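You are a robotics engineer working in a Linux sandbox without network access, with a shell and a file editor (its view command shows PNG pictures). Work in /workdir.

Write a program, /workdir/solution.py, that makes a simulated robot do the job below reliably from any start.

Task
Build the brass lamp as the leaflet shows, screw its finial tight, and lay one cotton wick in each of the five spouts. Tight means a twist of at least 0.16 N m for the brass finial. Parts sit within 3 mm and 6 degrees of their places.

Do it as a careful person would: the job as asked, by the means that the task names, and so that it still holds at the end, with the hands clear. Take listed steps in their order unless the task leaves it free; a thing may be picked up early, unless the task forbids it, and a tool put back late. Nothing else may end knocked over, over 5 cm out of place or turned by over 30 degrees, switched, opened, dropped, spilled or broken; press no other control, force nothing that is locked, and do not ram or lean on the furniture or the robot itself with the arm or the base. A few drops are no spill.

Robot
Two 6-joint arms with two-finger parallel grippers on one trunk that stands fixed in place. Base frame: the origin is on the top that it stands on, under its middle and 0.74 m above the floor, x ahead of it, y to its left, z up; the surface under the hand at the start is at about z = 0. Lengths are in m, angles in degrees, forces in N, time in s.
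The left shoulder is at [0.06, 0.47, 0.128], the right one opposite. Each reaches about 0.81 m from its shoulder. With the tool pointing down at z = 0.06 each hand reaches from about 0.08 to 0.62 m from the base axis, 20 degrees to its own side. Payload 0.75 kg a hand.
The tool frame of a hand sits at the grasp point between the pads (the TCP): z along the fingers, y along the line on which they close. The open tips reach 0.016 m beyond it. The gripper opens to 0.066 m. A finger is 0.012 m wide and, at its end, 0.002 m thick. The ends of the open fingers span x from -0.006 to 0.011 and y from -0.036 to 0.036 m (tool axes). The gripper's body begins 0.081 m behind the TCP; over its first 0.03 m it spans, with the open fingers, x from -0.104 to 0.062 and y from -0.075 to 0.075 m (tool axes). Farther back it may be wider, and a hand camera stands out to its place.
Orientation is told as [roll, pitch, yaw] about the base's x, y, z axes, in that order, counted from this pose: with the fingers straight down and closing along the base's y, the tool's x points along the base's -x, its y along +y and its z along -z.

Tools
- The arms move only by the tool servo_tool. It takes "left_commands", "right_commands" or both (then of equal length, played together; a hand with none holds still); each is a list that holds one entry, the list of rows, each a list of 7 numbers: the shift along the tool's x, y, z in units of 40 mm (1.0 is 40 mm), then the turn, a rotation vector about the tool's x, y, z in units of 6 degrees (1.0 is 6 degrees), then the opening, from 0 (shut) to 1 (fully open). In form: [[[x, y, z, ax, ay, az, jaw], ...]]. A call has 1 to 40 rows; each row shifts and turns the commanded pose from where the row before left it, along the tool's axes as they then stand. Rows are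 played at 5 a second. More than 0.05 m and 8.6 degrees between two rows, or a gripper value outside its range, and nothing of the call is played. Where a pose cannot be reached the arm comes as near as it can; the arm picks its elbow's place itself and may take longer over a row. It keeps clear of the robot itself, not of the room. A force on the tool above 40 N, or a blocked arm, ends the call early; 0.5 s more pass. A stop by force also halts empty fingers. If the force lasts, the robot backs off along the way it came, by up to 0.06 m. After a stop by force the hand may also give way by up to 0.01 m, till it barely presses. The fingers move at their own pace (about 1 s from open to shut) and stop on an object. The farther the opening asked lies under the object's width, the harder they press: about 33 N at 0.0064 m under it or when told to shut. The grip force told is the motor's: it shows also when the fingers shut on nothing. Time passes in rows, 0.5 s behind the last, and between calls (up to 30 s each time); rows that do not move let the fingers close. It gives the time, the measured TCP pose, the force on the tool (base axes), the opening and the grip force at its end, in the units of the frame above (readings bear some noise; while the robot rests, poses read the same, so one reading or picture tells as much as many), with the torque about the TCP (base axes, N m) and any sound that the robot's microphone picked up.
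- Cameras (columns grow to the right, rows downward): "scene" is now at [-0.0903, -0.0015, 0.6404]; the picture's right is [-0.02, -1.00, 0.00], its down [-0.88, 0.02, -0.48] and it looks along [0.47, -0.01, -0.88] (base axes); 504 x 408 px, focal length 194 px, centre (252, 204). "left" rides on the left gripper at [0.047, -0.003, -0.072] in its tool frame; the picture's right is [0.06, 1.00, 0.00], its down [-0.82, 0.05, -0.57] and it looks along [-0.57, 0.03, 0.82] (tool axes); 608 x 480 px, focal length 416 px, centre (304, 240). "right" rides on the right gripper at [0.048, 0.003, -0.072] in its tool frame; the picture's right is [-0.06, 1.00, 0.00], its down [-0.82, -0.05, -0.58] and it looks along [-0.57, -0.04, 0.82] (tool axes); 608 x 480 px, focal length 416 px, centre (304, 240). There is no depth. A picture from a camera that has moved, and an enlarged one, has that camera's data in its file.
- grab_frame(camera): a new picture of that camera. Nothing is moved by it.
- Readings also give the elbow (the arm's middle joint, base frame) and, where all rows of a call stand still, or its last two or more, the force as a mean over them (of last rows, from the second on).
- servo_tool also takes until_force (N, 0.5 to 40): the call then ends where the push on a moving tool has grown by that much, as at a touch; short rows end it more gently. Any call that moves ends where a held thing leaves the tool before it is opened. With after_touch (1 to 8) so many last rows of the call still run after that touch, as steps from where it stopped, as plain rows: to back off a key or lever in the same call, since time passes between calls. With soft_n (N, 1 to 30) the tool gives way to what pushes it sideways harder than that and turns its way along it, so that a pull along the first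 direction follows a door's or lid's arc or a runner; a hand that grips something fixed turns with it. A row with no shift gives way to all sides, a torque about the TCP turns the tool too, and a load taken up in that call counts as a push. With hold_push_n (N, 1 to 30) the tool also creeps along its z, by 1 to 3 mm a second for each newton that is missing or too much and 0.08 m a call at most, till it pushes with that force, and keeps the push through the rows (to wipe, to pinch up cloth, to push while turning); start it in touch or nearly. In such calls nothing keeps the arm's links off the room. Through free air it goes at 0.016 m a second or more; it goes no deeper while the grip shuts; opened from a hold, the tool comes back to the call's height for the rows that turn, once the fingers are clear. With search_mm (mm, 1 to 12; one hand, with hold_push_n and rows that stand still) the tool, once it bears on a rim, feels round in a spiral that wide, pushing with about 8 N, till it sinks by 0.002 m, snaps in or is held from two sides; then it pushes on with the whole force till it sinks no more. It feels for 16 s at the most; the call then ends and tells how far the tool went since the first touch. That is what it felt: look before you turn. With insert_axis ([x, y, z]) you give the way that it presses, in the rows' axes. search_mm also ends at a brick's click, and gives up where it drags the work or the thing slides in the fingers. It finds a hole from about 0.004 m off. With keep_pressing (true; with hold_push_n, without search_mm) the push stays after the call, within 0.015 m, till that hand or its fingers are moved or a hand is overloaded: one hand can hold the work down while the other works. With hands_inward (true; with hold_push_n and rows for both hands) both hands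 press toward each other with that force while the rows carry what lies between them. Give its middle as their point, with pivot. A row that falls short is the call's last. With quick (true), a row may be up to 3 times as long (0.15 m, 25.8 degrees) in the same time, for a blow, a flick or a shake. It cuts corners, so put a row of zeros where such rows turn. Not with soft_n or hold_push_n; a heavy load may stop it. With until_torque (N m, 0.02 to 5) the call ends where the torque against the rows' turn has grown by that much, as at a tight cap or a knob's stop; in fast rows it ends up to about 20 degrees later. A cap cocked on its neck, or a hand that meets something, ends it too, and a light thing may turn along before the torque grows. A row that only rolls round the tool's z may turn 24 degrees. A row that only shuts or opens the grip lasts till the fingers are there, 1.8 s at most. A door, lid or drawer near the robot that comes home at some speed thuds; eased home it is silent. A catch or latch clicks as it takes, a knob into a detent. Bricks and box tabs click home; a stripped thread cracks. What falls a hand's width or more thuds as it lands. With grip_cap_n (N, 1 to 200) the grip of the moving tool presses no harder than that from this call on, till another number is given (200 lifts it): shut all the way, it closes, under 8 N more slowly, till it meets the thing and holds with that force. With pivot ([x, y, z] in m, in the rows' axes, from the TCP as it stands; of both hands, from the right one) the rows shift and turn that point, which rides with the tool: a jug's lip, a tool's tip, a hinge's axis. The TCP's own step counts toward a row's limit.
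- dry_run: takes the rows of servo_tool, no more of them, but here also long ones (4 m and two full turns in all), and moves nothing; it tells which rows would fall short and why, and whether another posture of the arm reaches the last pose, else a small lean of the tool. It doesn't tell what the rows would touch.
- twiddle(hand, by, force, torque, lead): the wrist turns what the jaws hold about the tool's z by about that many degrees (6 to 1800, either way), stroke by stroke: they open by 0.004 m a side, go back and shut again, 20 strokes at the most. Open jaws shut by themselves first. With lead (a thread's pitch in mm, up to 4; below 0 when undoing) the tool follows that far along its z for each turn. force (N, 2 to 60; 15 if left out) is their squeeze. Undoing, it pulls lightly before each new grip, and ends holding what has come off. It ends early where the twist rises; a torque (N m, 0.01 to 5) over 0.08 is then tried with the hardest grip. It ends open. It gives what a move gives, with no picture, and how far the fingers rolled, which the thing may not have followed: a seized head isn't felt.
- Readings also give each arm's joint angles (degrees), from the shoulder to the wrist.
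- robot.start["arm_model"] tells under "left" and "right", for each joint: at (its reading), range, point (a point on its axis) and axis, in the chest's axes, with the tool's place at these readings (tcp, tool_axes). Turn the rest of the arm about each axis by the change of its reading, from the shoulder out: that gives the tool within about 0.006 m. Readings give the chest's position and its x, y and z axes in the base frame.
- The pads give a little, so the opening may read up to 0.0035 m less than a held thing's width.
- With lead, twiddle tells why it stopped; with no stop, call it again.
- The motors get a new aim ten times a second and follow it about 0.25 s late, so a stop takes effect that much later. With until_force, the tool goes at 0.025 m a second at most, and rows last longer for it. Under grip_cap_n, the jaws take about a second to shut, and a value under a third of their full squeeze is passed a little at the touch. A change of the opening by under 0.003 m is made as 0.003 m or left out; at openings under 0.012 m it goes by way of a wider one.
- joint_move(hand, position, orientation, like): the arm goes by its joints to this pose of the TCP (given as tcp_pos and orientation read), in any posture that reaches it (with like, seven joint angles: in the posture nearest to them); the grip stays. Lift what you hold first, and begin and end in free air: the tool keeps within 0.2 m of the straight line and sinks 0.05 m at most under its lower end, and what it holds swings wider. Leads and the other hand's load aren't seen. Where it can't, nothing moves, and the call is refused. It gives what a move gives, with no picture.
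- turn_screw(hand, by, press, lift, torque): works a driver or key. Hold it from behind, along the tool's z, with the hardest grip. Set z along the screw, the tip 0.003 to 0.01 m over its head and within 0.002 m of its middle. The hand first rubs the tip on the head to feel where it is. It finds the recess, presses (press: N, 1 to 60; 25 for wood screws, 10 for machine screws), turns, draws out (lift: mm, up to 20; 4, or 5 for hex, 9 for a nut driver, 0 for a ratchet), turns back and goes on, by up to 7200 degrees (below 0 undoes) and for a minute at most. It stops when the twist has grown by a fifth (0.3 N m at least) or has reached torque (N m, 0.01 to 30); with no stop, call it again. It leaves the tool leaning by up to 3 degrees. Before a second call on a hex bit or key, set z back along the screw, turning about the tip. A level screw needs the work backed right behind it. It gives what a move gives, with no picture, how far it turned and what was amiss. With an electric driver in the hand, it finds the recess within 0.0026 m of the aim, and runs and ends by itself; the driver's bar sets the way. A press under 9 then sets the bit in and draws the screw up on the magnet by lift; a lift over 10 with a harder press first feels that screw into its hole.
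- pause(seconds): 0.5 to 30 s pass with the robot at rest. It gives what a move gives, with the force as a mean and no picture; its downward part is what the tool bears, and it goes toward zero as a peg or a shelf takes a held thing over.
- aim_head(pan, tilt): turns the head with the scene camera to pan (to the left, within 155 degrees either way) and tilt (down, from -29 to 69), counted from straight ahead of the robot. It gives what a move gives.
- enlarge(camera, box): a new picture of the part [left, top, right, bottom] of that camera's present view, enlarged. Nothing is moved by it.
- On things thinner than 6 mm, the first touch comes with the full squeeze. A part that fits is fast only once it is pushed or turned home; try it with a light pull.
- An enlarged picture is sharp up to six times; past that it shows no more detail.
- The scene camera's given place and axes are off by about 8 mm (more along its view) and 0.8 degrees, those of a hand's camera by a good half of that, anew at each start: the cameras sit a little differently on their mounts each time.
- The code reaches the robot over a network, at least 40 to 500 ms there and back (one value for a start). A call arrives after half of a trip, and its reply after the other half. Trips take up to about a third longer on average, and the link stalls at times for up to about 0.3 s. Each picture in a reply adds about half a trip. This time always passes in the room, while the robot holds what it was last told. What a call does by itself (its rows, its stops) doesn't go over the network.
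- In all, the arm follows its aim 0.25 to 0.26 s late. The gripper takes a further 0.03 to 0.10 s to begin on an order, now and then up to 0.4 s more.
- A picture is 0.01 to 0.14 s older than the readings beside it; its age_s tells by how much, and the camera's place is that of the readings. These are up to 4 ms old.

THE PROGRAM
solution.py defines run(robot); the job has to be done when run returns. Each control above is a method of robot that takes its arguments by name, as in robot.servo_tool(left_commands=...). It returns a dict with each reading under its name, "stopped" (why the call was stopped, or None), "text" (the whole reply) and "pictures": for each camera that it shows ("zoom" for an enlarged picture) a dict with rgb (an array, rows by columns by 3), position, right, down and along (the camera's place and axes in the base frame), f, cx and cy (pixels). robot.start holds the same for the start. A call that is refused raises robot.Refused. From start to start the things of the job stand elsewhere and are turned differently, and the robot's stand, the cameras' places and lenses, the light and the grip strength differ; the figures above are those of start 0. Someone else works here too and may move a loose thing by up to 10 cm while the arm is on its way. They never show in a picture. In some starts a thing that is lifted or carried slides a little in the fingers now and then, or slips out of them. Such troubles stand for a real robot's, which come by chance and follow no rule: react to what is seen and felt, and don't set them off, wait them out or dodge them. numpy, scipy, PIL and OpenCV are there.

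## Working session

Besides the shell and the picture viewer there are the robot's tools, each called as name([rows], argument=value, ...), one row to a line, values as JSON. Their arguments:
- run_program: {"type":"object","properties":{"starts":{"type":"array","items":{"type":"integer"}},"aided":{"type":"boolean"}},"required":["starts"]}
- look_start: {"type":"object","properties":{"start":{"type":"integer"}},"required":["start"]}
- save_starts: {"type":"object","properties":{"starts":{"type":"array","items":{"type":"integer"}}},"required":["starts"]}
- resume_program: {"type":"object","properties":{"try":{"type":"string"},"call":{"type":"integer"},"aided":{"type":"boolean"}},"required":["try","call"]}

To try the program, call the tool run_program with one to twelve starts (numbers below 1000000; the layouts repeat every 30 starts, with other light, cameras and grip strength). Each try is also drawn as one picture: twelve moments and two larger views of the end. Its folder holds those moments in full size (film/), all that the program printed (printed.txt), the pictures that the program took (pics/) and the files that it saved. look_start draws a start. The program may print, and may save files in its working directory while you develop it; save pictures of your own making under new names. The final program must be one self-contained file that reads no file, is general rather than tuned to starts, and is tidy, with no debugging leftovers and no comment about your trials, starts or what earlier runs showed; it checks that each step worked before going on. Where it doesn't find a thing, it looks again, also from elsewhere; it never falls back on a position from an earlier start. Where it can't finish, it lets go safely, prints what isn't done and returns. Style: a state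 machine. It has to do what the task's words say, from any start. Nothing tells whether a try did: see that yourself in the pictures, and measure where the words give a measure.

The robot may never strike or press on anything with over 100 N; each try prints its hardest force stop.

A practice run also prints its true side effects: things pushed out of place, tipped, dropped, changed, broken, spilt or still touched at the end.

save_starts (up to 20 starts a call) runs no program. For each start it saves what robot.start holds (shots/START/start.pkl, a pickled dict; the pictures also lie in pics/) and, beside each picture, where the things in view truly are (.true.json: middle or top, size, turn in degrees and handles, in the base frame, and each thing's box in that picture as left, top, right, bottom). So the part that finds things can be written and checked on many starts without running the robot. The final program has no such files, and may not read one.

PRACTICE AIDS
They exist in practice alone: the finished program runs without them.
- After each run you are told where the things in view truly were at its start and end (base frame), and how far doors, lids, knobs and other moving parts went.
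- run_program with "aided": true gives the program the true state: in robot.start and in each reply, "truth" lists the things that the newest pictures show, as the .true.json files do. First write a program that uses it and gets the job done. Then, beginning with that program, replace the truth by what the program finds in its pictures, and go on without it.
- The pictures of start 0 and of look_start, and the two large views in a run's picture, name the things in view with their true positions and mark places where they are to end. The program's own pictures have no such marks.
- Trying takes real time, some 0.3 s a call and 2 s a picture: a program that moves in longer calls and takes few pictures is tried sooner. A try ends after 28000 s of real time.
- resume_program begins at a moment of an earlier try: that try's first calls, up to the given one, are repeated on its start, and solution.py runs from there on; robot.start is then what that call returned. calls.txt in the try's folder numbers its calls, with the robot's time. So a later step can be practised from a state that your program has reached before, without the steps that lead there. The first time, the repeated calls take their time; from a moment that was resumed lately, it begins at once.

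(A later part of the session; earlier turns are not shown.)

```bash
cd /workdir; cat src/g_plan.py src/h_rig.py
```

```text
# ---------------------------------------------------------------------------- planning

def posture_cost(arm, q):
    """Low for postures in which the arm moves freely and precisely, infinite if forbidden."""
    _, _, elbow, forearm, wrist, hand = np.moveaxis(np.abs(q) / DEG, -1, 0)
    cost = (2 * ramp(wrist, 35, 11) + ramp(wrist, 112, 124) + 3 * ramp(elbow, 40, 20)
            + 2 * ramp(elbow, 140, 156) + (forearm / 90) ** 2 + ramp(hand, 130, 171))
    for shunned in arm.shunned:
        cost = cost + 4 * ramp(norm(q - shunned), 45 * DEG, 15 * DEG)
    return np.where(arm.linkage.allows(q, 4 * DEG), cost, np.inf)


def rate(world, arm, stages, width=FULL_OPENING, skip=(), others=None, room=1 * MM):
    """The cost of passing the tool through the stages, each a list of candidate poses.

    It is infinite where a pose is out of reach or leaves less than room to something.
    """
    q = np.stack([arm.joints(stage) for stage in stages], 1)
    cost = posture_cost(arm, q).max(1)
    cost[np.abs(np.diff(q, axis=1)).max((1, 2), initial=0) > 70 * DEG] = np.inf
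    for stage in range(len(stages)):
        left = np.nonzero(np.isfinite(cost))[0]
        for some in np.array_split(left, 1 + len(left) // 300) if len(left) else ():
            balls = arm_balls(arm, q[some, stage], width)
            ground, furniture, parts = world.gaps(balls, skip).min(-1)
            gap = np.minimum.reduce([furniture, parts, own_gap(arm, q[some, stage]) + room + 0.008])
            if others is not None:
                gap = np.minimum(gap, ball_gaps(balls, others).min(-1) - 0.016)
            clear = (gap > room) & (ground > room / 2)
            cost[some] += np.where(clear, 3 * ramp(gap, room + 0.012, room) / len(stages), np.inf)
    return cost


def backed_off(tool, distance=0.05):
    """The pose from which the tool approaches a grasp, and to which it withdraws."""
    return tool.shifted(distance * (0.15 * UP - tool.axis))


@dataclass
class Transfer:
    """How an arm takes a part (grip: the tool in the part's axes) and where it lets it go.

    start is the part's pose, turned by whichever of its symmetries suits the grip. The
    fingers come with the given opening and stop at width.
    """
    cost: float
    arm: Arm
    part: Part
    start: Pose
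    grip: Pose
    opening: float
    width: float
    goal: Pose


def plan_transfer(world, arms, part, grasps, goals, goal_costs, hover):
    """The cheapest way to bring a part to one of the goals, coming down from the height hover.

    The fingers open less wide where there is no room for more.
    """
    shape, best = part.shape, None
    grasps = [(grip, width) for grip, width in grasps
              if np.min(shape.distance(grip.apply(hand_balls(width + 3 * MM)[:, :3]))
                        - hand_balls(width)[:, 3]) > -0.5 * MM]
    grips, width = Pose.stack([grip for grip, _ in grasps]), max(width for _, width in grasps)
    turns = Pose.upright(np.zeros(3), shape.spins())
    if shape.reversible:
        over = Pose(shape.height * UP, turn(X, math.pi)) @ turns
        turns = Pose(np.vstack([turns.p, over.p]), np.vstack([turns.R, over.R]))

    def askew(tools):
        """A cost for fingers that don't close level with each other."""
        return (np.maximum(np.abs(tools.R[:, 2, 1]) - abs(grips.R[0, 2, 1]), 0) / 0.25) ** 2

    def placing_costs(arm, start, grip):
        places = goals @ grip
        rise = np.outer(hover - goals.p[:, 2], UP)
        stages = [places, backed_off(places, shape.withdrawal), places.shifted(rise / 2),
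                  places.shifted(rise)]
        way = np.nan_to_num(norm(arm.joints(places) - arm.joints(start @ grip)))
        return goal_costs + askew(places) + rate(world, arm, stages, width + shape.play, [part]) + way / 4

    picks = (part.pose @ turns @ grips[:, None]).flattened()
    stages = [picks, backed_off(picks, 0.025), backed_off(picks), picks.shifted(0.04 * UP)]
    for opening in (width + 16 * MM, width + 8 * MM)[int(part.in_dish):]:
        for arm in arms:
            crossing = 3 * ramp(-arm.side * part.middle[1], -0.05, 0.2)
            pick_costs = askew(picks) + crossing + rate(world, arm, stages, opening, [part])
            pick_costs = pick_costs.reshape(len(grasps), -1)
            for index in np.argsort(pick_costs.min(1)):
                if pick_costs[index].min() >= (best.cost if best else np.inf):
                    break
                grip, start = grips[index], part.pose @ turns[np.argmin(pick_costs[index])]
                costs = pick_costs[index].min() + placing_costs(arm, start, grip)
                if costs.min() < (best.cost if best else np.inf):
                    best = Transfer(costs.min(), arm, part, start, grip, opening, width,
                                    goals[np.argmin(costs)])
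        if best:
            return best
    return None


def spout_costs(world, arms, yaws):
    """For each turn of the dish on the rod, how hard its farthest spout is to reach with a wick."""
    seats = Pose.upright(world.rod(SEATS[DISH] + 0.04), yaws)[:, None] @ WICK_SEATS
    costs = []
    for tilt, roll in itertools.product((-90, -75, 75, 90), (-20, -10, 0, 10, 20)):
        rolled = Pose.upright(np.zeros(3), (roll + 180 * (tilt < 0)) * DEG)
        tools = seats @ rolled @ next(WICK.grasps([tilt]))[0]
        costs += [posture_cost(arm, arm.joints(tools)) + (roll / 12) ** 2 for arm in arms]
    return np.minimum(np.min(costs, 0), 12).max(1)


def plan_threading(world, arms, part):
    """To the rod; where the hand can't follow all the way, the part slides the rest."""
    slides = np.array([1, 10, 20, 30, 40, 55])[:, None] * MM
    spins = np.arange(0, 360, 10) * DEG
    goals = Pose.upright(world.rod(SEATS[part.shape] + slides[..., None]), spins).flattened()
    costs = slides / 0.012 + (spout_costs(world, arms, spins) if part.shape is DISH else 0 * spins)
    return plan_transfer(world, arms, part, part.shape.grasps(range(-30, 61, 5)), goals,
                         costs.ravel(), ROD_TOP + 0.02)


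def plan_wick(world, arms, wick, seat):
    """To its seat in the dish, rolled about its length if that helps.

    The deeper grip is preferred, and a higher drop is the last resort.
    """
    goals = seat @ Pose.upright(np.zeros(3), np.arange(0, 360, 10) * DEG)
    tilts = [*range(-90, -44, 5), *range(45, 96, 5)]
    grasps = list(WICK.grasps(tilts))
    deep, shallow, best = grasps[:len(tilts)], grasps[len(tilts):], None
    for some, drop, cost in ((deep, 0.7, 0), (shallow, 0.7, 1.5), (shallow, 4, 6)):
        if best is None or best.cost > 2 * cost:
            plan = plan_transfer(world, arms, wick, some, goals.shifted(drop * MM * UP), cost,
                                 seat.p[2] + 0.04)
            best = min(filter(None, (best, plan)), key=lambda plan: plan.cost, default=None)
    return best


@dataclass
class Stroke:
    """How an arm turns the finial: with the tool at this tilt, half either way from a heading."""
    arm: Arm
    tilt: int
    yaw: float
    half: float

    @property
    def step(self):
        """The turn per row that keeps the wrist at an easy pace."""
        return min(22 * DEG, 0.065 / max(math.sin(self.tilt * DEG), 0.01))

    @property
    def pace(self):
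        return self.half / (20 + 4 * self.half / self.step)

    def tool(self, point):
        """The tool's pose in the middle of a stroke, with the finial's foot at that point."""
        return Pose.upright(point, self.yaw) @ next(FINIAL.grasps([self.tilt]))[0]


def plan_strokes(world, arms, skip):
    """The longest sweep about the rod for each arm and each tilt, the quickest first."""
    yaws, strokes = np.arange(0, 360, 5) * DEG, []
    for arm in arms:
        for tilt in range(0, 41, 5):
            stages = [Stroke(arm, tilt, yaws, 0).tool(world.rod(z)) for z in (ROD_TOP + 5 * MM, SEATS[FINIAL])]
            q = arm.joints(stages[0])
            free = np.isfinite(rate(world, arm, stages, 2 * FINIAL.radius + FINIAL.play, skip))
            free &= (q[:, 2] > 27 * DEG) & (q[:, 4] > 20 * DEG)
            onward = free & np.roll(free, -1) & (np.abs(np.roll(q, -1, 0) - q).max(1) < 15 * DEG)
            runs = [np.argmin(np.roll(onward, -first)) for first in range(len(yaws))]
            half = min(max(runs) * 2.5 * DEG, 150 * DEG)
            if half > 15 * DEG:
                strokes.append(Stroke(arm, tilt, yaws[np.argmax(runs)] + max(runs) * 2.5 * DEG, half))
    return sorted(strokes, key=lambda stroke: -stroke.pace)


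def plan_screwing(world, stroke, part):
    """To the rod's tip, held as the stroke needs it."""
    goals = Pose.upright(world.rod(ROD_TOP), np.array([stroke.yaw]))
    return plan_transfer(world, [stroke.arm], part, [next(FINIAL.grasps([stroke.tilt]))], goals, 0.0,
                         ROD_TOP + 0.02)


def free_spots(world, part, taker, count=10):
    """Roomy places on the board, near the lamp or near the arm that is to take the part next."""
    grid = np.stack(np.meshgrid(np.arange(-0.1, 0.091, 0.03), np.arange(-0.24, 0.241, 0.03), BOARD_TOP), -1)
    spots = world.board.apply(grid.reshape(-1, 3))
    size = max(part.shape.radius, part.shape.height / 2) + 0.01
    gap = np.minimum(world.parts_distance(spots + 0.015 * UP, [part]), world.rails_distance(spots)) - size
    cost = 2 * ramp(gap, 0.045, 0) + norm(flat(spots - world.foot.pose.p)) / 0.15
    if taker:
        cost += 8 * ramp(norm(flat(spots - taker.linkage.shoulder)), 0.35, 0.65)
    order = [index for index in np.argsort(cost) if gap[index] > 0]
    chosen = []
    for index in order:
        if len(chosen) < count and all(norm(spots[index] - spots[other]) > 0.05 for other in chosen):
            chosen.append(index)
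    return spots[chosen], cost[chosen]


def plan_standing(world, arms, part, taker=None):
    """To a free place on the board, upright."""
    spots, costs = free_spots(world, part, taker)
    goals = Pose.upright(spots[:, None], np.arange(0, 360, 20) * DEG).flattened()
    return plan_transfer(world, arms, part, part.shape.grasps(range(-60, 71, 5)), goals,
                         np.repeat(costs, 18), 0.06)


def plan_laying(world, arms, part, taker=None):
    """To a free place, on its side with its top toward a shoulder, where it is easily stood up."""
    shape, goals, goal_costs = part.shape, [], []
    tilt = shape.rests[np.argmin(np.abs(shape.rests - math.pi / 2))]
    for spot, cost in zip(*free_spots(world, part, taker)):
        toward = min((arm.linkage.shoulder - spot for arm in arms), key=norm)
        for yaw in math.atan2(toward[1], toward[0]) + np.array([-30, 30]) * DEG:
            for spin in (0, math.pi):
                axes = turn(UP, yaw) @ turn(Y, tilt) @ turn(UP, spin)
                goals.append(world.rested(shape, Pose(spot + 0.03 * UP - axes @ shape.middle, axes)))
                goal_costs.append(cost)
    return plan_transfer(world, arms, part, shape.grasps(range(-170, 181, 10)), Pose.stack(goals),
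                         np.array(goal_costs), 0.07)


def viewpoints(arm, targets, yaws, tilts, distances, dip=0.0):
    """Tool poses whose camera has a target at dip beyond its middle, away from the fingers."""
    mount = arm.calibration.mount
    offsets = mount.p + np.outer(distances, turn(Y, dip) @ mount.axis)
    axes = tool_axes(np.radians(yaws)[:, None], np.radians(tilts)).reshape(-1, 1, 3, 3)
    return Pose(np.reshape(targets, (-1, 1, 1, 3)) - (axes @ offsets[..., None])[..., 0], axes).flattened()


def plan_calibration(world, arm, random, count=7):
    """Postures that look at the board's corners and edges and differ as much as they can."""
    spots = np.array([[-1, 1, 0], [1, 1, 0], [-1, 0.4, 0], [1, 0.3, 0]]) * [*BOARD_HALF, 0] * [1, arm.side, 1]
    poses = viewpoints(arm, world.board.apply(spots), range(0, 360, 20), (-10, 10, 30, 45), (0.2, 0.3), 8 * DEG)
    cost = rate(world, arm, [poses], room=0.035) + 0.5 * random.random(len(poses.p))
    cost[poses.p[:, 2] < 0.08] = np.inf
    q = arm.joints(poses[cost < min(cost.min() + 2.5, 1e3)])
    chosen = [arm.q]
    for _ in range(count if len(q) else 0):
        apart = norm((q[:, None] - np.array(chosen)) * [1.5, 1.5, 1, 1, 1, 0.5]).min(1)
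        chosen.append(q[np.argmax(apart)])
    tour, chosen = chosen[:1], chosen[1:]
    while chosen:
        tour.append(chosen.pop(np.argmin(norm(np.array(chosen) - tour[-1]))))
    return tour[1:]


def plan_view(world, arm, target, tilts, distances, dip=8 * DEG):
    """The easiest posture from which the camera sees the target, or None."""
    poses = viewpoints(arm, target, range(0, 360, 20), tilts, distances, dip)
    cost = rate(world, arm, [poses], room=0.02)
    return arm.joints(poses[np.argmin(cost)]) if np.isfinite(cost.min()) else None


def plan_watching(world, arm, slopes, points, others, screen, wanted):
    """A posture from which the camera sees the points at the rod's tip from the side.

    slopes are the angles (degrees) at which it may look down, others balls to keep clear of
    and screen those that may hide the points. The view should show offsets along wanted.
    """
    target = world.rod(ROD_TOP + 0.01)
    poses = viewpoints(arm, target, range(0, 360, 10), 47 - np.array(slopes), (0.19, 0.23), 8 * DEG)
    poses = Pose(np.vstack([poses.p, arm.pose.p]), np.vstack([poses.R, arm.pose.R[None]]))
    cost = rate(world, arm, [poses], others=others, room=0.008)
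    cameras = poses @ arm.calibration.mount
    sights = target - cameras.p
    slope = angle_between(sights[-1], UP) / DEG - 90
    stays = (angle_between(cameras.axis[-1], sights[-1]) < 12 * DEG and norm(sights[-1]) < 0.25
             and min(slopes) - 3 < slope < max(slopes) + 3)
    cost[-1] += -2 if stays else np.inf
    across = norm(np.cross(unit(flat(sights)), wanted))
    cost += norm(wanted) * (6 * ramp(across, 0.95, 0.5) + 20 * ramp(across, 0.5, 0))
    for index in np.nonzero(np.isfinite(cost))[0]:
        cost[index] += 5 * hidden_by(screen, cameras.p[index], points).mean()
    if not np.isfinite(cost.min()):
        raise Setback(f"the {arm.name} hand finds no place to watch the rod from")
    return arm.joints(poses[np.argmin(cost)])


def waypoints_near(arm, ends, random, count=70):
    """Random postures round each end of a route and above the way between them."""
    sizes = random.choice([0.02, 0.04, 0.08], (count, 1))
    twists = sizes * (random.normal(size=(count, 6)) * [1, 1, 0.7, 3, 3, 3] + [0, 0, 1.2, 0, 0, 0])
    twists[:3] = np.outer([0.05, 0.12, 0.2], [0, 0, 1, 0, 0, 0])
    between = ends[0] + random.random((count, 6)) * (ends[1] - ends[0])
    between += random.random((count, 1)) * (np.radians([0, -25, 100, 0, 85, 0]) - between) * [0, 1, 1, 1, 1, 0]
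    between[:, 0] += random.normal(size=count) * 20 * DEG
    q = np.vstack([between] + [arm.joints(arm.calibration.tool(end).nudged(twists)) for end in ends])
    return q[arm.linkage.allows(q)]


def plan_route(world, arm, goal, others, room, random):
    """Waypoints that take the arm to the goal's joint angles, or None."""
    def measure(q):
        balls = arm_balls(arm, q, max(arm.width, arm.jaw), arm.held)
        return balls[..., :3], np.vstack([world.gaps(balls), [ball_gaps(balls, others) - 0.01]])

    def free(q):
        """Where every ball keeps the room, or gains on what little it has at the ends."""
        places, gaps = measure(q)
        needed = np.minimum(*(gap - 2 * MM + 0.25 * norm(places - place) for place, gap in zip(
            end_places, np.moveaxis(end_gaps, 1, 0)[:, :, None])))
        return (own_gap(arm, q) > own_room) & np.all(gaps > np.minimum(needed, room), (0, 2))

    def obstacle(a, b):
        """A posture between a and b that isn't free, or None."""
        path = np.linspace(a, b, 3 + int(np.abs(b - a) @ [0.5, 0.5, 0.4, 0.2, 0.2, 0.1] / 0.02))[1:-1]
        for some in (path[::5], path):
            blocked = some[~free(some)]
            if len(blocked):
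                return blocked[len(blocked) // 2]
        return None

    ends = np.array([arm.q, goal])
    end_places, end_gaps = measure(ends)
    own_room = min(0, own_gap(arm, ends).min() - 3 * MM)
    if obstacle(*ends) is None:
        return ends[1:]
    nodes = waypoints_near(arm, ends, random)
    nodes = np.vstack([ends, nodes[free(nodes)]])
    weights = np.array([2, 2, 2, 1, 1, 0.5])
    starts = (nodes * weights)[:, None]
    stops = starts.swapaxes(0, 1)
    lengths = norm(stops - starts) + 0.3
    checked = np.zeros(lengths.shape, bool)
    for _ in range(150):
        onward, route = dijkstra(lengths, indices=1, return_predecessors=True)[1], [0]
        if onward[0] < 0:
            break
        while route[-1] != 1:
            route.append(onward[route[-1]])
        for a, b in sorted(zip(route, route[1:]), key=min):
            blocked = None if checked[a, b] else obstacle(nodes[a], nodes[b])
            if blocked is not None:
                lengths[a, b] = lengths[b, a] = np.inf
                lengths += 0.3 * ~checked * ramp(rod_distance(blocked * weights, starts, stops), 0.35, 0)
                break
            checked[a, b] = checked[b, a] = True
        else:
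            return nodes[route[1:]]
    return None


# ---------------------------------------------------------------------------- the robot

class Rig:
    """The two arms and three cameras, and the moves and looks that the steps share."""

    def __init__(self, robot):
        self.robot = robot
        self.arms = {name: Arm(robot, name) for name in ("left", "right")}
        self.lenses = {name: Picture(data) for name, data in robot.start["pictures"].items()}
        self.head = self.world = None
        self.room, self.random = 0.035, np.random.default_rng(0)

    def other(self, arm):
        return self.arms["left" if arm.name == "right" else "right"]

    def look(self, camera, target=None, half=0.0):
        """A new picture; with a target, enlarged to show that far round it."""
        arm = self.arms.get(camera)
        if target is None:
            picture = Picture(self.robot.grab_frame(camera=camera)["pictures"][camera])
        else:
            lens = self.lenses[camera]
            lens.pose = arm.calibration.camera(arm.q) if arm else self.head
            reach = lens.size * np.clip(half * lens.scale(target) / lens.size[1], 1 / 12, 0.5)
            middle = np.clip(lens.project(target), reach, lens.size - reach)
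            box = np.rint([*(middle - reach), *(middle + reach)]).astype(int).tolist()
            picture = Picture(self.robot.enlarge(camera=camera, box=box)["pictures"]["zoom"])
        if arm:
            arm.q = arm.linkage.inverse(picture.told @ arm.calibration.told_mount.inverse())
            picture.pose = arm.calibration.camera(arm.q)
        elif self.head:
            picture.pose = self.head
        return picture

    def travel(self, arm, goal, speed=0.04):
        """Takes the arm to these joint angles, moving the other one away if it is in the way."""
        if not arm.linkage.allows(goal, 0):
            raise Setback(f"the {arm.name} arm can't reach there")
        arm.regain_track()
        if np.abs(goal - arm.q).max() < 0.5 * DEG:
            return
        other = self.other(arm)
        for room in (self.room, self.room / 2, self.room / 4):
            for make_way in (False, True):
                others = arm_balls(other, other.q, other.width, other.held)
                blocked = ball_gaps(arm_balls(arm, goal, arm.jaw, arm.held), others).min() < 0.01
                if (make_way or blocked) and not other.held and not arm.parking:
                    self.park(other)
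                    others = arm_balls(other, other.q, other.width)
                route = plan_route(self.world, arm, goal, others, room, self.random)
                if route is not None:
                    arm.follow(arm.timed(route, speed), still=1)
                    miss = arm.pose.minus(arm.calibration.tool(goal))
                    arm.tracked = norm(miss[:3]) < 0.02 and norm(miss[3:]) < 5 * DEG
                    if not arm.tracked:
                        raise Setback(f"the {arm.name} arm didn't arrive")
                    return
        arm.shunned.append(goal)
        raise Setback(f"the {arm.name} arm finds no free way")

    def park(self, arm):
        """Puts the hand high up on its own side, out of the head camera's view of the board."""
        arm.parking = True
        try:
            self.travel(arm, np.radians([-10 * arm.side, -20, 100, 0, 80, 0]))
        finally:
            arm.parking = False

    def clear_hands(self):
        for arm in self.arms.values():
            self.park(arm)

    def find_board(self):
        for tilt in (None, 60, 69, 50):
            if tilt:
                self.robot.aim_head(pan=0, tilt=tilt)
            self.head = None
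            picture = self.look("scene")
            board = find_board(picture)
            if board:
                board = self.world.board if self.world and self.world.foot else board
                fit = sight_board(picture, board, (0.01, 1 * DEG), (12, 6, 3, 2))
                log("board", board.p, fit.support)  # dev
                if fit.support > 0.4:
                    self.head = corrected_camera(picture, fit)
                    return board
        raise Setback("the work board isn't in sight")

    def calibrate(self, arm):
        """Finds where the hand and its camera truly are, from the fingers and the board's edges."""
        calibration = arm.calibration = Calibration(arm.linkage, arm.calibration.told_mount)
        views = []

        def sight(q, picture, sure):
            picture.pose = calibration.camera(q)
            fit = sight_board(picture, self.world.board, *(
                ((0.004, 1 * DEG), (15, 6, 3)) if sure else ((0.012, 3 * DEG), (60, 25, 8, 4, 3))))
            if fit.support * fit.count > 15:
                calibration.add_board(q, picture, fit)

        for goal in plan_calibration(self.world, arm, self.random):
            try:
                self.travel(arm, goal)
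            except Setback as setback:
                log("calibration view skipped", setback)  # dev
                continue
            picture = self.look(arm.name)
            picture.pose = calibration.mount
            eye = Pose(picture.pose.p, np.eye(3))
            fit = fit_outline(lambda picture, pose: finger_outline(picture, pose @ eye.inverse(), arm.width),
                              [picture], eye, spread(0.006, 0.8 * DEG), (40, 20, 8, 4, 3), trust=4)
            if fit.support > 0.4:
                calibration.add_fingers(picture, fit)
                calibration.solve()
            views.append((arm.q, picture))
            sight(*views[-1], len(calibration.sightings) > 3)
            calibration.solve()
            log("cal", len(views), fit.support, np.degrees(calibration.offsets))  # dev
        for _ in range(2):
            calibration.sightings = []
            for view in views:
                sight(*view, True)
            misfits = calibration.solve()
        log("calibrated", arm.name, misfits, np.degrees(calibration.offsets), calibration.values[6:9] / MM, np.degrees(calibration.values[9:12]), calibration.values[12:15] / MM)  # dev
        if (np.sum(misfits < 6) < 5 or not calibration.finger_sightings
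                or np.abs(calibration.values / calibration.DOUBT).max() > 8):
            calibration.set(np.zeros(18))
            raise Setback(f"the {arm.name} arm's views of the board don't agree")
        arm.calibrated = True

    def hand_screen(self, *arms):
        """The hands as balls that may hide things from a camera, less the camera's own housing."""
        return np.vstack([moved_balls(arm.pose, hand_balls(arm.width)) for arm in arms])
```

```bash
cd /workdir; sed -n 1,400p src/i_job.py
```

```text
# ---------------------------------------------------------------------------- the job

class Estimate:
    """The uncertainty of a level offset or lean that is seen from one side at a time."""

    def __init__(self, doubt, noise):
        self.covariance, self.noise = np.diag([doubt, doubt, 0]) ** 2, noise

    def correction(self, aside, surprise):
        """What to add, when the value along aside was seen to be greater than thought by surprise."""
        gain = self.covariance @ aside / (aside @ self.covariance @ aside + self.noise ** 2)
        self.covariance = self.covariance - np.outer(gain, aside) @ self.covariance
        return gain * surprise

    def age(self):
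        self.covariance = self.covariance + np.diag([1, 1, 0]) * (2 * self.noise) ** 2

    def worst(self):
        """The direction in which it is least known, and the doubt that way."""
        values, vectors = np.linalg.eigh(self.covariance)
        return vectors[:, 2] * np.sign(vectors[:, 2] @ heading(1.0)), math.sqrt(values[2])


class Job(Rig):
    """The state machine. Each state does one step, checks it and returns the next state."""
    PATIENCE, INSPECTIONS, TIME_LIMIT = 7, 5, 2700
    HOVER = 5 * MM
    # Depths under the rod's tip at which a piece is checked on its way down.
    DEPTHS = np.array([6.5, 17.5, 29, 41, 55, 75, 100, 125, 150, 175, 200]) * MM
    # The finial seats after about six turns: it runs freely till the first angle and is home by the second.
    FREE_TURN, FULL_TURN, SHORT_STROKE = 1980 * DEG, 2700 * DEG, 45 * DEG

    def __init__(self, robot):
        super().__init__(robot)
        self.plan = self.placing = self.offset = self.lean = self.missing = None
        self.setbacks = self.detours = self.inspections = 0
        self.stroke, self.turned, self.twists = None, 0.0, []
        self.screwed = self.tight = self.dish_found = self.inspected = False

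    def run(self, state):
        while state:
            snap(self, state.__name__)  # dev
            try:
                state = state()
            except (Setback, self.robot.Refused, ValueError) as setback:
                print("Setback:", setback)
                if isinstance(setback, ValueError): print(traceback.format_exc())  # dev
                self.setbacks += 1
                state = self.recover if self.setbacks < self.PATIENCE + 4 else None
        self.report()

    @property
    def hopeless(self):
        time = max(arm.reply["time"] for arm in self.arms.values())
        return self.setbacks >= self.PATIENCE or time > self.TIME_LIMIT

    def note_progress(self):
        self.setbacks = self.detours = 0
        for arm in self.arms.values():
            arm.shunned.clear()

    def finish(self):
        if self.world:
            self.clear_hands()
        return None

    def report(self):
        world = self.world
        undone = [f"the {shape.name} isn't on the lamp" for shape in SEATS if not (world and world.placed(shape))]
        if not self.tight:
            undone.append("the finial wasn't felt to be tight")
        empty = len(world.empty_seats()) if world and world.placed(DISH) else 5
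        if empty or not self.inspected:
            undone.append(f"{empty} of the spouts have no wick in place" if empty else "the wicks aren't checked")
        print("Not done: " + "; ".join(undone) + "." if undone else "The lamp is built.")

    # -------- getting to know the room

    def orient(self):
        """Finds the board and takes the hands out of the head camera's view."""
        self.world = World(self.find_board())
        for arm in self.arms.values():
            inward = unit(flat(arm.linkage.shoulder - arm.pose.p))
            arm.jump(arm.joints(arm.pose.shifted(0.025 * UP + 0.04 * inward)))
            self.park(arm)
        self.world = World(self.find_board())
        return self.survey

    def survey(self):
        """Finds the foot and all loose parts from the head."""
        world = self.world
        self.clear_hands()
        pictures = [self.look("scene", world.board.at([-0.03, y, BOARD_TOP]), 0.17) for y in (0, 0.18, -0.18)]
        self.find_foot(pictures[0])
        world.loose = [part for part in world.loose if part.in_dish]
        for shapes in ([DISH], [shape for shape in SEATS if shape is not DISH]):
            world.loose += recognise(pictures, [shape for shape in shapes if not world.placed(shape)], world,
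                                     world.parts)
        for picture in pictures:
            self.note_wicks(picture)
        wicks = [part.middle for part in world.loose if part.shape is WICK]
        if world.rails is None and wicks:
            world.rails = flat(world.on_board(np.median(wicks, 0)))
        for part in [world.foot] + world.loose:  # dev
            log("  ", part.shape.name, part.middle / MM, angle_between(part.pose.axis, UP) / DEG, part.score)  # dev
        return self.calibrate_arms

    def find_foot(self, picture):
        world = self.world
        if world.foot:
            screen = np.vstack([moved_balls(part.pose, part.shape.balls()) for part in world.built]
                               or np.zeros((1, 4)))
            prior = spread(np.array([10, 10, 0.3]) * MM, 0.2 * DEG)
            fit = fit_part(FOOT.outline, picture, world.foot.pose, prior, 12 * MM, screen)
            log("foot again", fit.support, fit.count, (fit.pose.p - world.foot.pose.p) / MM)  # dev
            if fit.support > 0.5:
                return world.move_lamp(fit.pose.p)
        found = recognise([picture], [FOOT], world)
        if not found:
            raise Setback("the lamp's foot isn't in sight")
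        world.move_lamp(found[0].pose.p)

    def note_wicks(self, picture):
        for wick in find_wicks(picture, self.world):
            if all(norm(wick.middle - part.middle) > 0.008 for part in self.world.loose):
                self.world.loose.append(wick)

    def calibrate_arms(self):
        for arm in self.arms.values():
            if not arm.calibrated:
                self.calibrate(arm)
                self.park(arm)
        self.room = 0.02
        return self.choose

    def search(self):
        """Looks for the missing part with the hands' cameras, all over the work area."""
        world, shape = self.world, self.missing
        for arm in self.arms.values():
            for x, y in ((0.05, 0.18), (-0.1, 0.2), (-0.16, 0.05), (0.1, 0.03), (0, 0.34)):
                goal = plan_view(world, arm, world.board.at([x, y * arm.side, 0]), (-25, -10), (0.26, 0.32))
                if goal is None:
                    continue
                arm.jaw = FULL_OPENING
                self.travel(arm, goal)
                picture = self.look(arm.name)
                if shape is WICK:
                    self.note_wicks(picture)
                else:
                    world.loose += recognise([picture], [shape], world, world.parts)
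                if any(part.shape is shape for part in world.loose):
                    return self.choose
            self.park(arm)
        if world.doubtful:
            print(f"The {shape.name} is nowhere else, so it is taken to be on the rod.")
            world.confirm()
            return self.choose
        self.setbacks += 2
        raise Setback(f"the {shape.name} is nowhere to be seen")

    # -------- choosing the next step

    def choose(self):
        """Finds the leaflet's next step and plans it."""
        world = self.world
        if self.hopeless:
            return self.finish
        shape = next((shape for shape in SEATS if not world.placed(shape)), WICK)
        parts = sorted((part for part in world.loose if part.shape is shape), key=lambda part: -part.middle[1])
        if shape is WICK:
            if not self.screwed:
                return self.reach_finial
            if not self.dish_found:
                return self.find_dish
            if not world.empty_seats() or not (parts or self.inspected):
                return self.inspect
        if not parts:
            self.missing = shape
            return self.search
        world.doubtful = None
        ways = {WICK: self.wick_ways, FINIAL: self.finial_ways}.get(shape, self.piece_ways)
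        for self.plan, self.placing in itertools.chain(ways(*parts), self.clearing_ways(parts[0])):
            if self.plan:
                log("plan", shape.name, self.placing.__name__, self.plan.arm.name, self.plan.cost, "tilt", angle_between(self.plan.grip.axis, -UP) / DEG, "goal", (self.plan.goal.p - world.rod(SEATS.get(shape, 0))) / MM, np.degrees(self.plan.arm.joints(self.plan.start @ self.plan.grip)).round(), np.degrees(self.plan.arm.joints(self.plan.goal @ self.plan.grip)).round())  # dev
                return self.pick
        raise Setback(f"neither hand can take the {shape.name}")

    def piece_ways(self, part):
        """Straight to the rod, or else first to a place from which that can be done."""
        arms = self.arms.values()
        yield plan_threading(self.world, arms, part), self.thread
        yield plan_standing(self.world, arms, part), self.set_down
        yield plan_laying(self.world, arms, part), self.set_down

    def clearing_ways(self, part):
        """Moves a loose brass part that lies so close that it may be in the fingers' way."""
        world, arms = self.world, self.arms.values()
        surface = part.pose.apply(part.shape.rings().reshape(-1, 3))
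        gaps = {other: other.shape.distance(other.pose.inverse().apply(surface)).min()
                for other in world.loose if other is not part and other.shape is not WICK}
        for other in sorted(gaps, key=gaps.get):
            if gaps[other] < 0.04:
                yield plan_standing(world, arms, other), self.set_down
                yield plan_laying(world, arms, other), self.set_down

    def finial_ways(self, part):
        arms = self.arms.values()
        strokes = plan_strokes(self.world, arms, [part])
        for self.stroke in strokes[:4]:
            yield plan_screwing(self.world, self.stroke, part), self.start_finial
        for stroke in strokes[:1]:
            yield plan_standing(self.world, arms, part, stroke.arm), self.set_down
            yield plan_laying(self.world, arms, part, stroke.arm), self.set_down

    def wick_ways(self, *wicks):
        """A wick that lies amiss goes to the nearest spout; else the spouts are filled from the left."""
        world, arms = self.world, self.arms.values()
        for wick in wicks:
            if wick.in_dish:
                seat = min(world.empty_seats(), key=lambda seat: norm(seat.at(WICK.middle) - wick.middle))
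                yield plan_wick(world, arms, wick, seat), self.lay_wick
        wicks = [wick for wick in wicks if not wick.in_dish]
        seat = max(world.empty_seats(),
                   key=lambda seat: norm(seat.at(WICK.middle) - self.arms["right"].linkage.shoulder))
        for wick in wicks:
            yield plan_wick(world, arms, wick, seat), self.lay_wick
        taker = min(arms, key=lambda arm: norm(seat.at(WICK.middle) - arm.linkage.shoulder))
        for wick in wicks:
            yield plan_laying(world, arms, wick, taker), self.set_down

    # -------- taking and putting

    def pick(self):
        """Has a last look at the part from close by, grips it and lifts it."""
        plan, world = self.plan, self.world
        arm, part, shape = plan.arm, plan.part, plan.part.shape
        part.pose = plan.start
        arm.jaw = min(plan.opening, FULL_OPENING)
        self.travel(arm, arm.joints(backed_off(part.pose @ plan.grip)))
        part.pose = self.look_closely(arm, part)
        grasp = part.pose @ plan.grip
        arm.glide(backed_off(grasp, 0.012), still=1)
        if arm.settle(grasp, np.array([1.6, 1.6, 1.2 if shape is WICK else 1.6]) * MM) > 3.5 * MM:
            arm.shunned.append(arm.q)
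            raise Setback(f"the fingers don't get round the {shape.name}")
        arm.set_jaw(0.0, grip_cap_n=shape.squeeze)
        log("closed", arm.width / MM, plan.width / MM, arm.reply[arm.name + "_grip_force"])  # dev
        world.loose.remove(part)
        off_centre = arm.pose.inverse().at(grasp.at(FINGERTIP)) * Y
        arm.held = Part(shape, (arm.pose.inverse() @ part.pose).shifted(-off_centre))
        self.check_grip(arm)
        arm.glide(arm.pose.shifted(0.04 * UP))
        self.check_load(arm)
        return self.placing

    def look_closely(self, arm, part):
        """The pose of a loose part as this hand's camera finds it."""
        shape = part.shape
        if part.in_dish:
            self.sight_dish(arm, self.look(arm.name), part.middle)
            return part.pose.shifted(arm.bias)
        picture = self.look(arm.name, part.middle, max(shape.radius, shape.height / 2) + 0.015)
        if shape is WICK:
            for wick in find_wicks(picture, self.world):
                log("close look", (wick.middle - part.middle) / MM, angle_between(wick.pose.axis, part.pose.axis) / DEG)  # dev
                axis = wick.pose.axis * np.sign(wick.pose.axis @ part.pose.axis)
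                if norm(wick.middle - part.middle) < 0.01 and angle_between(axis, part.pose.axis) < 15 * DEG:
                    return Pose(wick.middle - axis * WICK.height / 2, swing(part.pose.axis, axis) @ part.pose.R)
        else:
            seen = fit_resting(shape, picture, part.pose, self.world, 5 * MM)
            log("close look", seen.score, seen.pose.minus(part.pose)[:3] / MM, seen.pose.minus(part.pose)[3:] / DEG)  # dev
            if seen.score > 0.6:
                return seen.pose
        arm.shunned.append(arm.joints(part.pose @ self.plan.grip))
        raise Setback(f"the {shape.name} isn't seen where it was")

    def check_grip(self, arm):
        if not 0.8 * self.plan.width - 2.5 * MM < arm.width < self.plan.width + 5 * MM:
            raise Setback(f"the {arm.held.shape.name} isn't in the fingers as it should be")

    def check_load(self, arm):
        """Checks the grip, and sees how a brass part sits in the fingers now."""
        self.check_grip(arm)
        shape, pose = arm.held.shape, arm.load_pose
        if shape is WICK:
            return
        picture = self.look(arm.name, pose.at(shape.middle), max(shape.radius, shape.height / 2) + 0.015)
        fits = [fit_part(shape.outline, picture, pose, spread(search * MM, 2 * search * DEG), 1.5 * search * MM,
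                         self.hand_screen(arm)) for search in (2, 6)]
        swung = angle_between(fits[1].pose.axis, pose.axis)
        fit = fits[int(fits[1].support > fits[0].support + 0.08 + 0.3 * swung)]
        twist = fit.pose.minus(pose)  # dev
        log("in hand", "%.2f %.2f" % (fits[0].support, fits[1].support), fit.count, twist[:3] @ arm.pose.R / MM, twist[3:] @ arm.pose.R / DEG, arm.width / MM)  # dev
        keep(picture=picture, shape=shape.name, pose=arm.load_pose, fit=fit.pose, screen=self.hand_screen(arm), kind="load")  # dev
        if fit.support > 0.35 + 0.3 * angle_between(fit.pose.axis, pose.axis):
            arm.held.pose = arm.pose.inverse() @ fit.pose

    def carry(self, arm, tool):
        self.travel(arm, arm.joints(tool), 0.03)
        self.check_load(arm)

    def let_go(self, arm):
        shape = arm.held.shape
        arm.set_jaw(min(max(self.plan.width, arm.width) + shape.play, FULL_OPENING), 2)
        arm.held = None
        self.draw_back(arm, shape.withdrawal)

    def draw_back(self, arm, distance):
        """Draws the fingers back by that distance, or as far as the arm can."""
        path = arm.joints(backed_off(arm.pose, distance * np.linspace(0.1, 1, 10)[:, None]))
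        path = path[np.cumprod(arm.linkage.allows(path)) > 0]
        if len(path):
            arm.follow(arm.timed(path, 0.015))

    def set_down(self):
        """Puts the held part on the board."""
        plan, world, arm = self.plan, self.world, self.plan.arm
        shape = arm.held.shape
        self.carry(arm, (plan.goal @ plan.grip).shifted(0.04 * UP))
        now = arm.load_pose
        goal = Pose(plan.goal.p, swing(now.axis, plan.goal.axis) @ now.R)
        tool = goal @ arm.held.pose.inverse()
        arm.glide(tool.shifted(0.006 * UP), still=1)
        arm.glide(tool.shifted(-1.5 * MM * UP), 0.003, still=1, touching=True)
        self.let_go(arm)
        world.loose.append(Part(shape, goal))
        self.detours += 1
        if self.detours > 3:
            raise Setback(f"the {shape.name} is still awkward to take")
        return self.choose

    # -------- lining up with the rod

    def over_rod(self, arm, height, aside=0.0):
        """The tool's pose that has the held part upright on the rod's line, its foot at that height."""
        now = arm.load_pose
        if angle_between(now.axis, UP) > 30 * DEG:
            raise Setback(f"the {arm.held.shape.name} has swung in the fingers")
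        place = Pose(self.world.rod(height) + arm.bias + aside, swing(now.axis, UP) @ now.R)
        return place @ arm.held.pose.inverse()

    def hover(self, arm, height, tolerance=0.7 * MM):
        tolerances = np.array([tolerance, tolerance, 3 * MM])
        if arm.settle(self.over_rod(arm, height), tolerances, arm.held.pose.p, tries=5) > 7 * MM:
            raise Setback(f"the {arm.held.shape.name} doesn't get over the rod")

    def take_watch(self, arm, tools, wanted):
        """Moves the other hand to where it sees the held part and the rod's tip."""
        watcher, held = self.other(arm), arm.held
        balls = [arm_balls(arm, arm.joints(tool), min(arm.width + held.shape.play, FULL_OPENING), held)
                 for tool in [arm.pose] + tools]
        slopes = (8, 16) if self.world.placed(DISH) else (-7, 0) if held.shape is DISH else (-7, 0, 8)
        goal = plan_watching(self.world, watcher, slopes, arm.load_pose.apply(held.shape.rings(12).reshape(-1, 3)),
                             np.vstack(balls), self.hand_screen(arm), wanted)
        watcher.jaw = FULL_OPENING
        self.travel(watcher, goal)

    def sight_load(self, arm, watcher):
        """Corrects the rod's place and the held part's lean by one camera's view of both."""
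        world, shape = self.world, arm.held.shape
        lowest = max(ROD_TOP - 0.035, SEATS[shape] + (13 if shape is SLEEVE else 1) * MM)
        highest = arm.load_pose.p[2] + min(shape.height, 0.045)
        picture = self.look(watcher.name, world.rod((lowest + highest) / 2),
                            max((highest - lowest) / 2, shape.radius * 0.9) + 0.008)
        pose, rod, screen = arm.load_pose, world.rod(0) + watcher.bias, self.hand_screen(*{arm, watcher})
        fit = fit_part(shape.outline, picture, pose.shifted(watcher.bias - arm.bias), spread(2.5 * MM, 4 * DEG),
                       5 * MM, screen)
        eye = fit.pose.inverse().at(picture.pose.p)
        covered = shape.radius * max(eye[2] - ROD_TOP + fit.pose.p[2], 0) / norm(eye[:2])
        aside, offset, strength = rod_offset(
            picture, rod, (lowest, min(ROD_TOP - 2 * MM, fit.pose.p[2] - covered - MM)), 5 * MM, screen)
        miss = (fit.pose.p - rod) @ aside - offset
        log("  sight", watcher.name, "sup %.2f n %d" % (fit.support, fit.count), "rod %.2f %.3f" % (offset / MM, strength), "miss %.2f (model %.2f) lean %.1f (%.1f)" % (miss / MM, (pose.p - world.rod(0) - arm.bias) @ aside / MM, fit.pose.axis @ aside / DEG, pose.axis @ aside / DEG), "dz %.1f" % ((fit.pose.p - pose.p)[2] / MM), aside[:2])  # dev
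        keep(picture=picture, shape=shape.name, pose=pose, fit=fit.pose, rod=rod, screen=screen, kind="sight")  # dev
        if fit.support < 0.3 or fit.count < 20 or strength < 0.05:
            if watcher is not arm:
                watcher.shunned.append(watcher.q)
            return
        arm.bias = arm.bias - self.offset.correction(aside, miss - (pose.p - world.rod(0) - arm.bias) @ aside)
        if watcher is not arm:
            watcher.bias = watcher.bias + offset * aside
            axis = pose.axis + self.lean.correction(aside, (fit.pose.axis - pose.axis) @ aside)
            arm.held.pose = arm.pose.inverse() @ Pose(pose.p, swing(pose.axis, axis) @ pose.R)

    def present(self, arm):
        goal = self.plan.goal @ self.plan.grip
        self.carry(arm, goal.shifted((ROD_TOP + 0.02 - self.plan.goal.p[2]) * UP + arm.bias))

    def line_up(self, arm, later):
        """Holds the part just over the rod, lined up from two sides; later are tool poses to keep free."""
        self.offset, self.lean = Estimate(3 * MM, 0.25 * MM), Estimate(2 * DEG, 0.4 * DEG)
        self.hover(arm, ROD_TOP + 0.011, tolerance=2 * MM)
        if arm.held.shape is not DISH and norm(flat(arm.calibration.camera(arm.q).p - arm.load_pose.p)) > 0.022:
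            self.sight_load(arm, arm)
        for _ in range(4):
            direction, doubt = self.offset.worst()
            if doubt < 0.75 * MM:
                break
            self.take_watch(arm, later, direction * (np.trace(self.offset.covariance) < 1.9 * doubt ** 2))
            self.sight_load(arm, self.other(arm))
```

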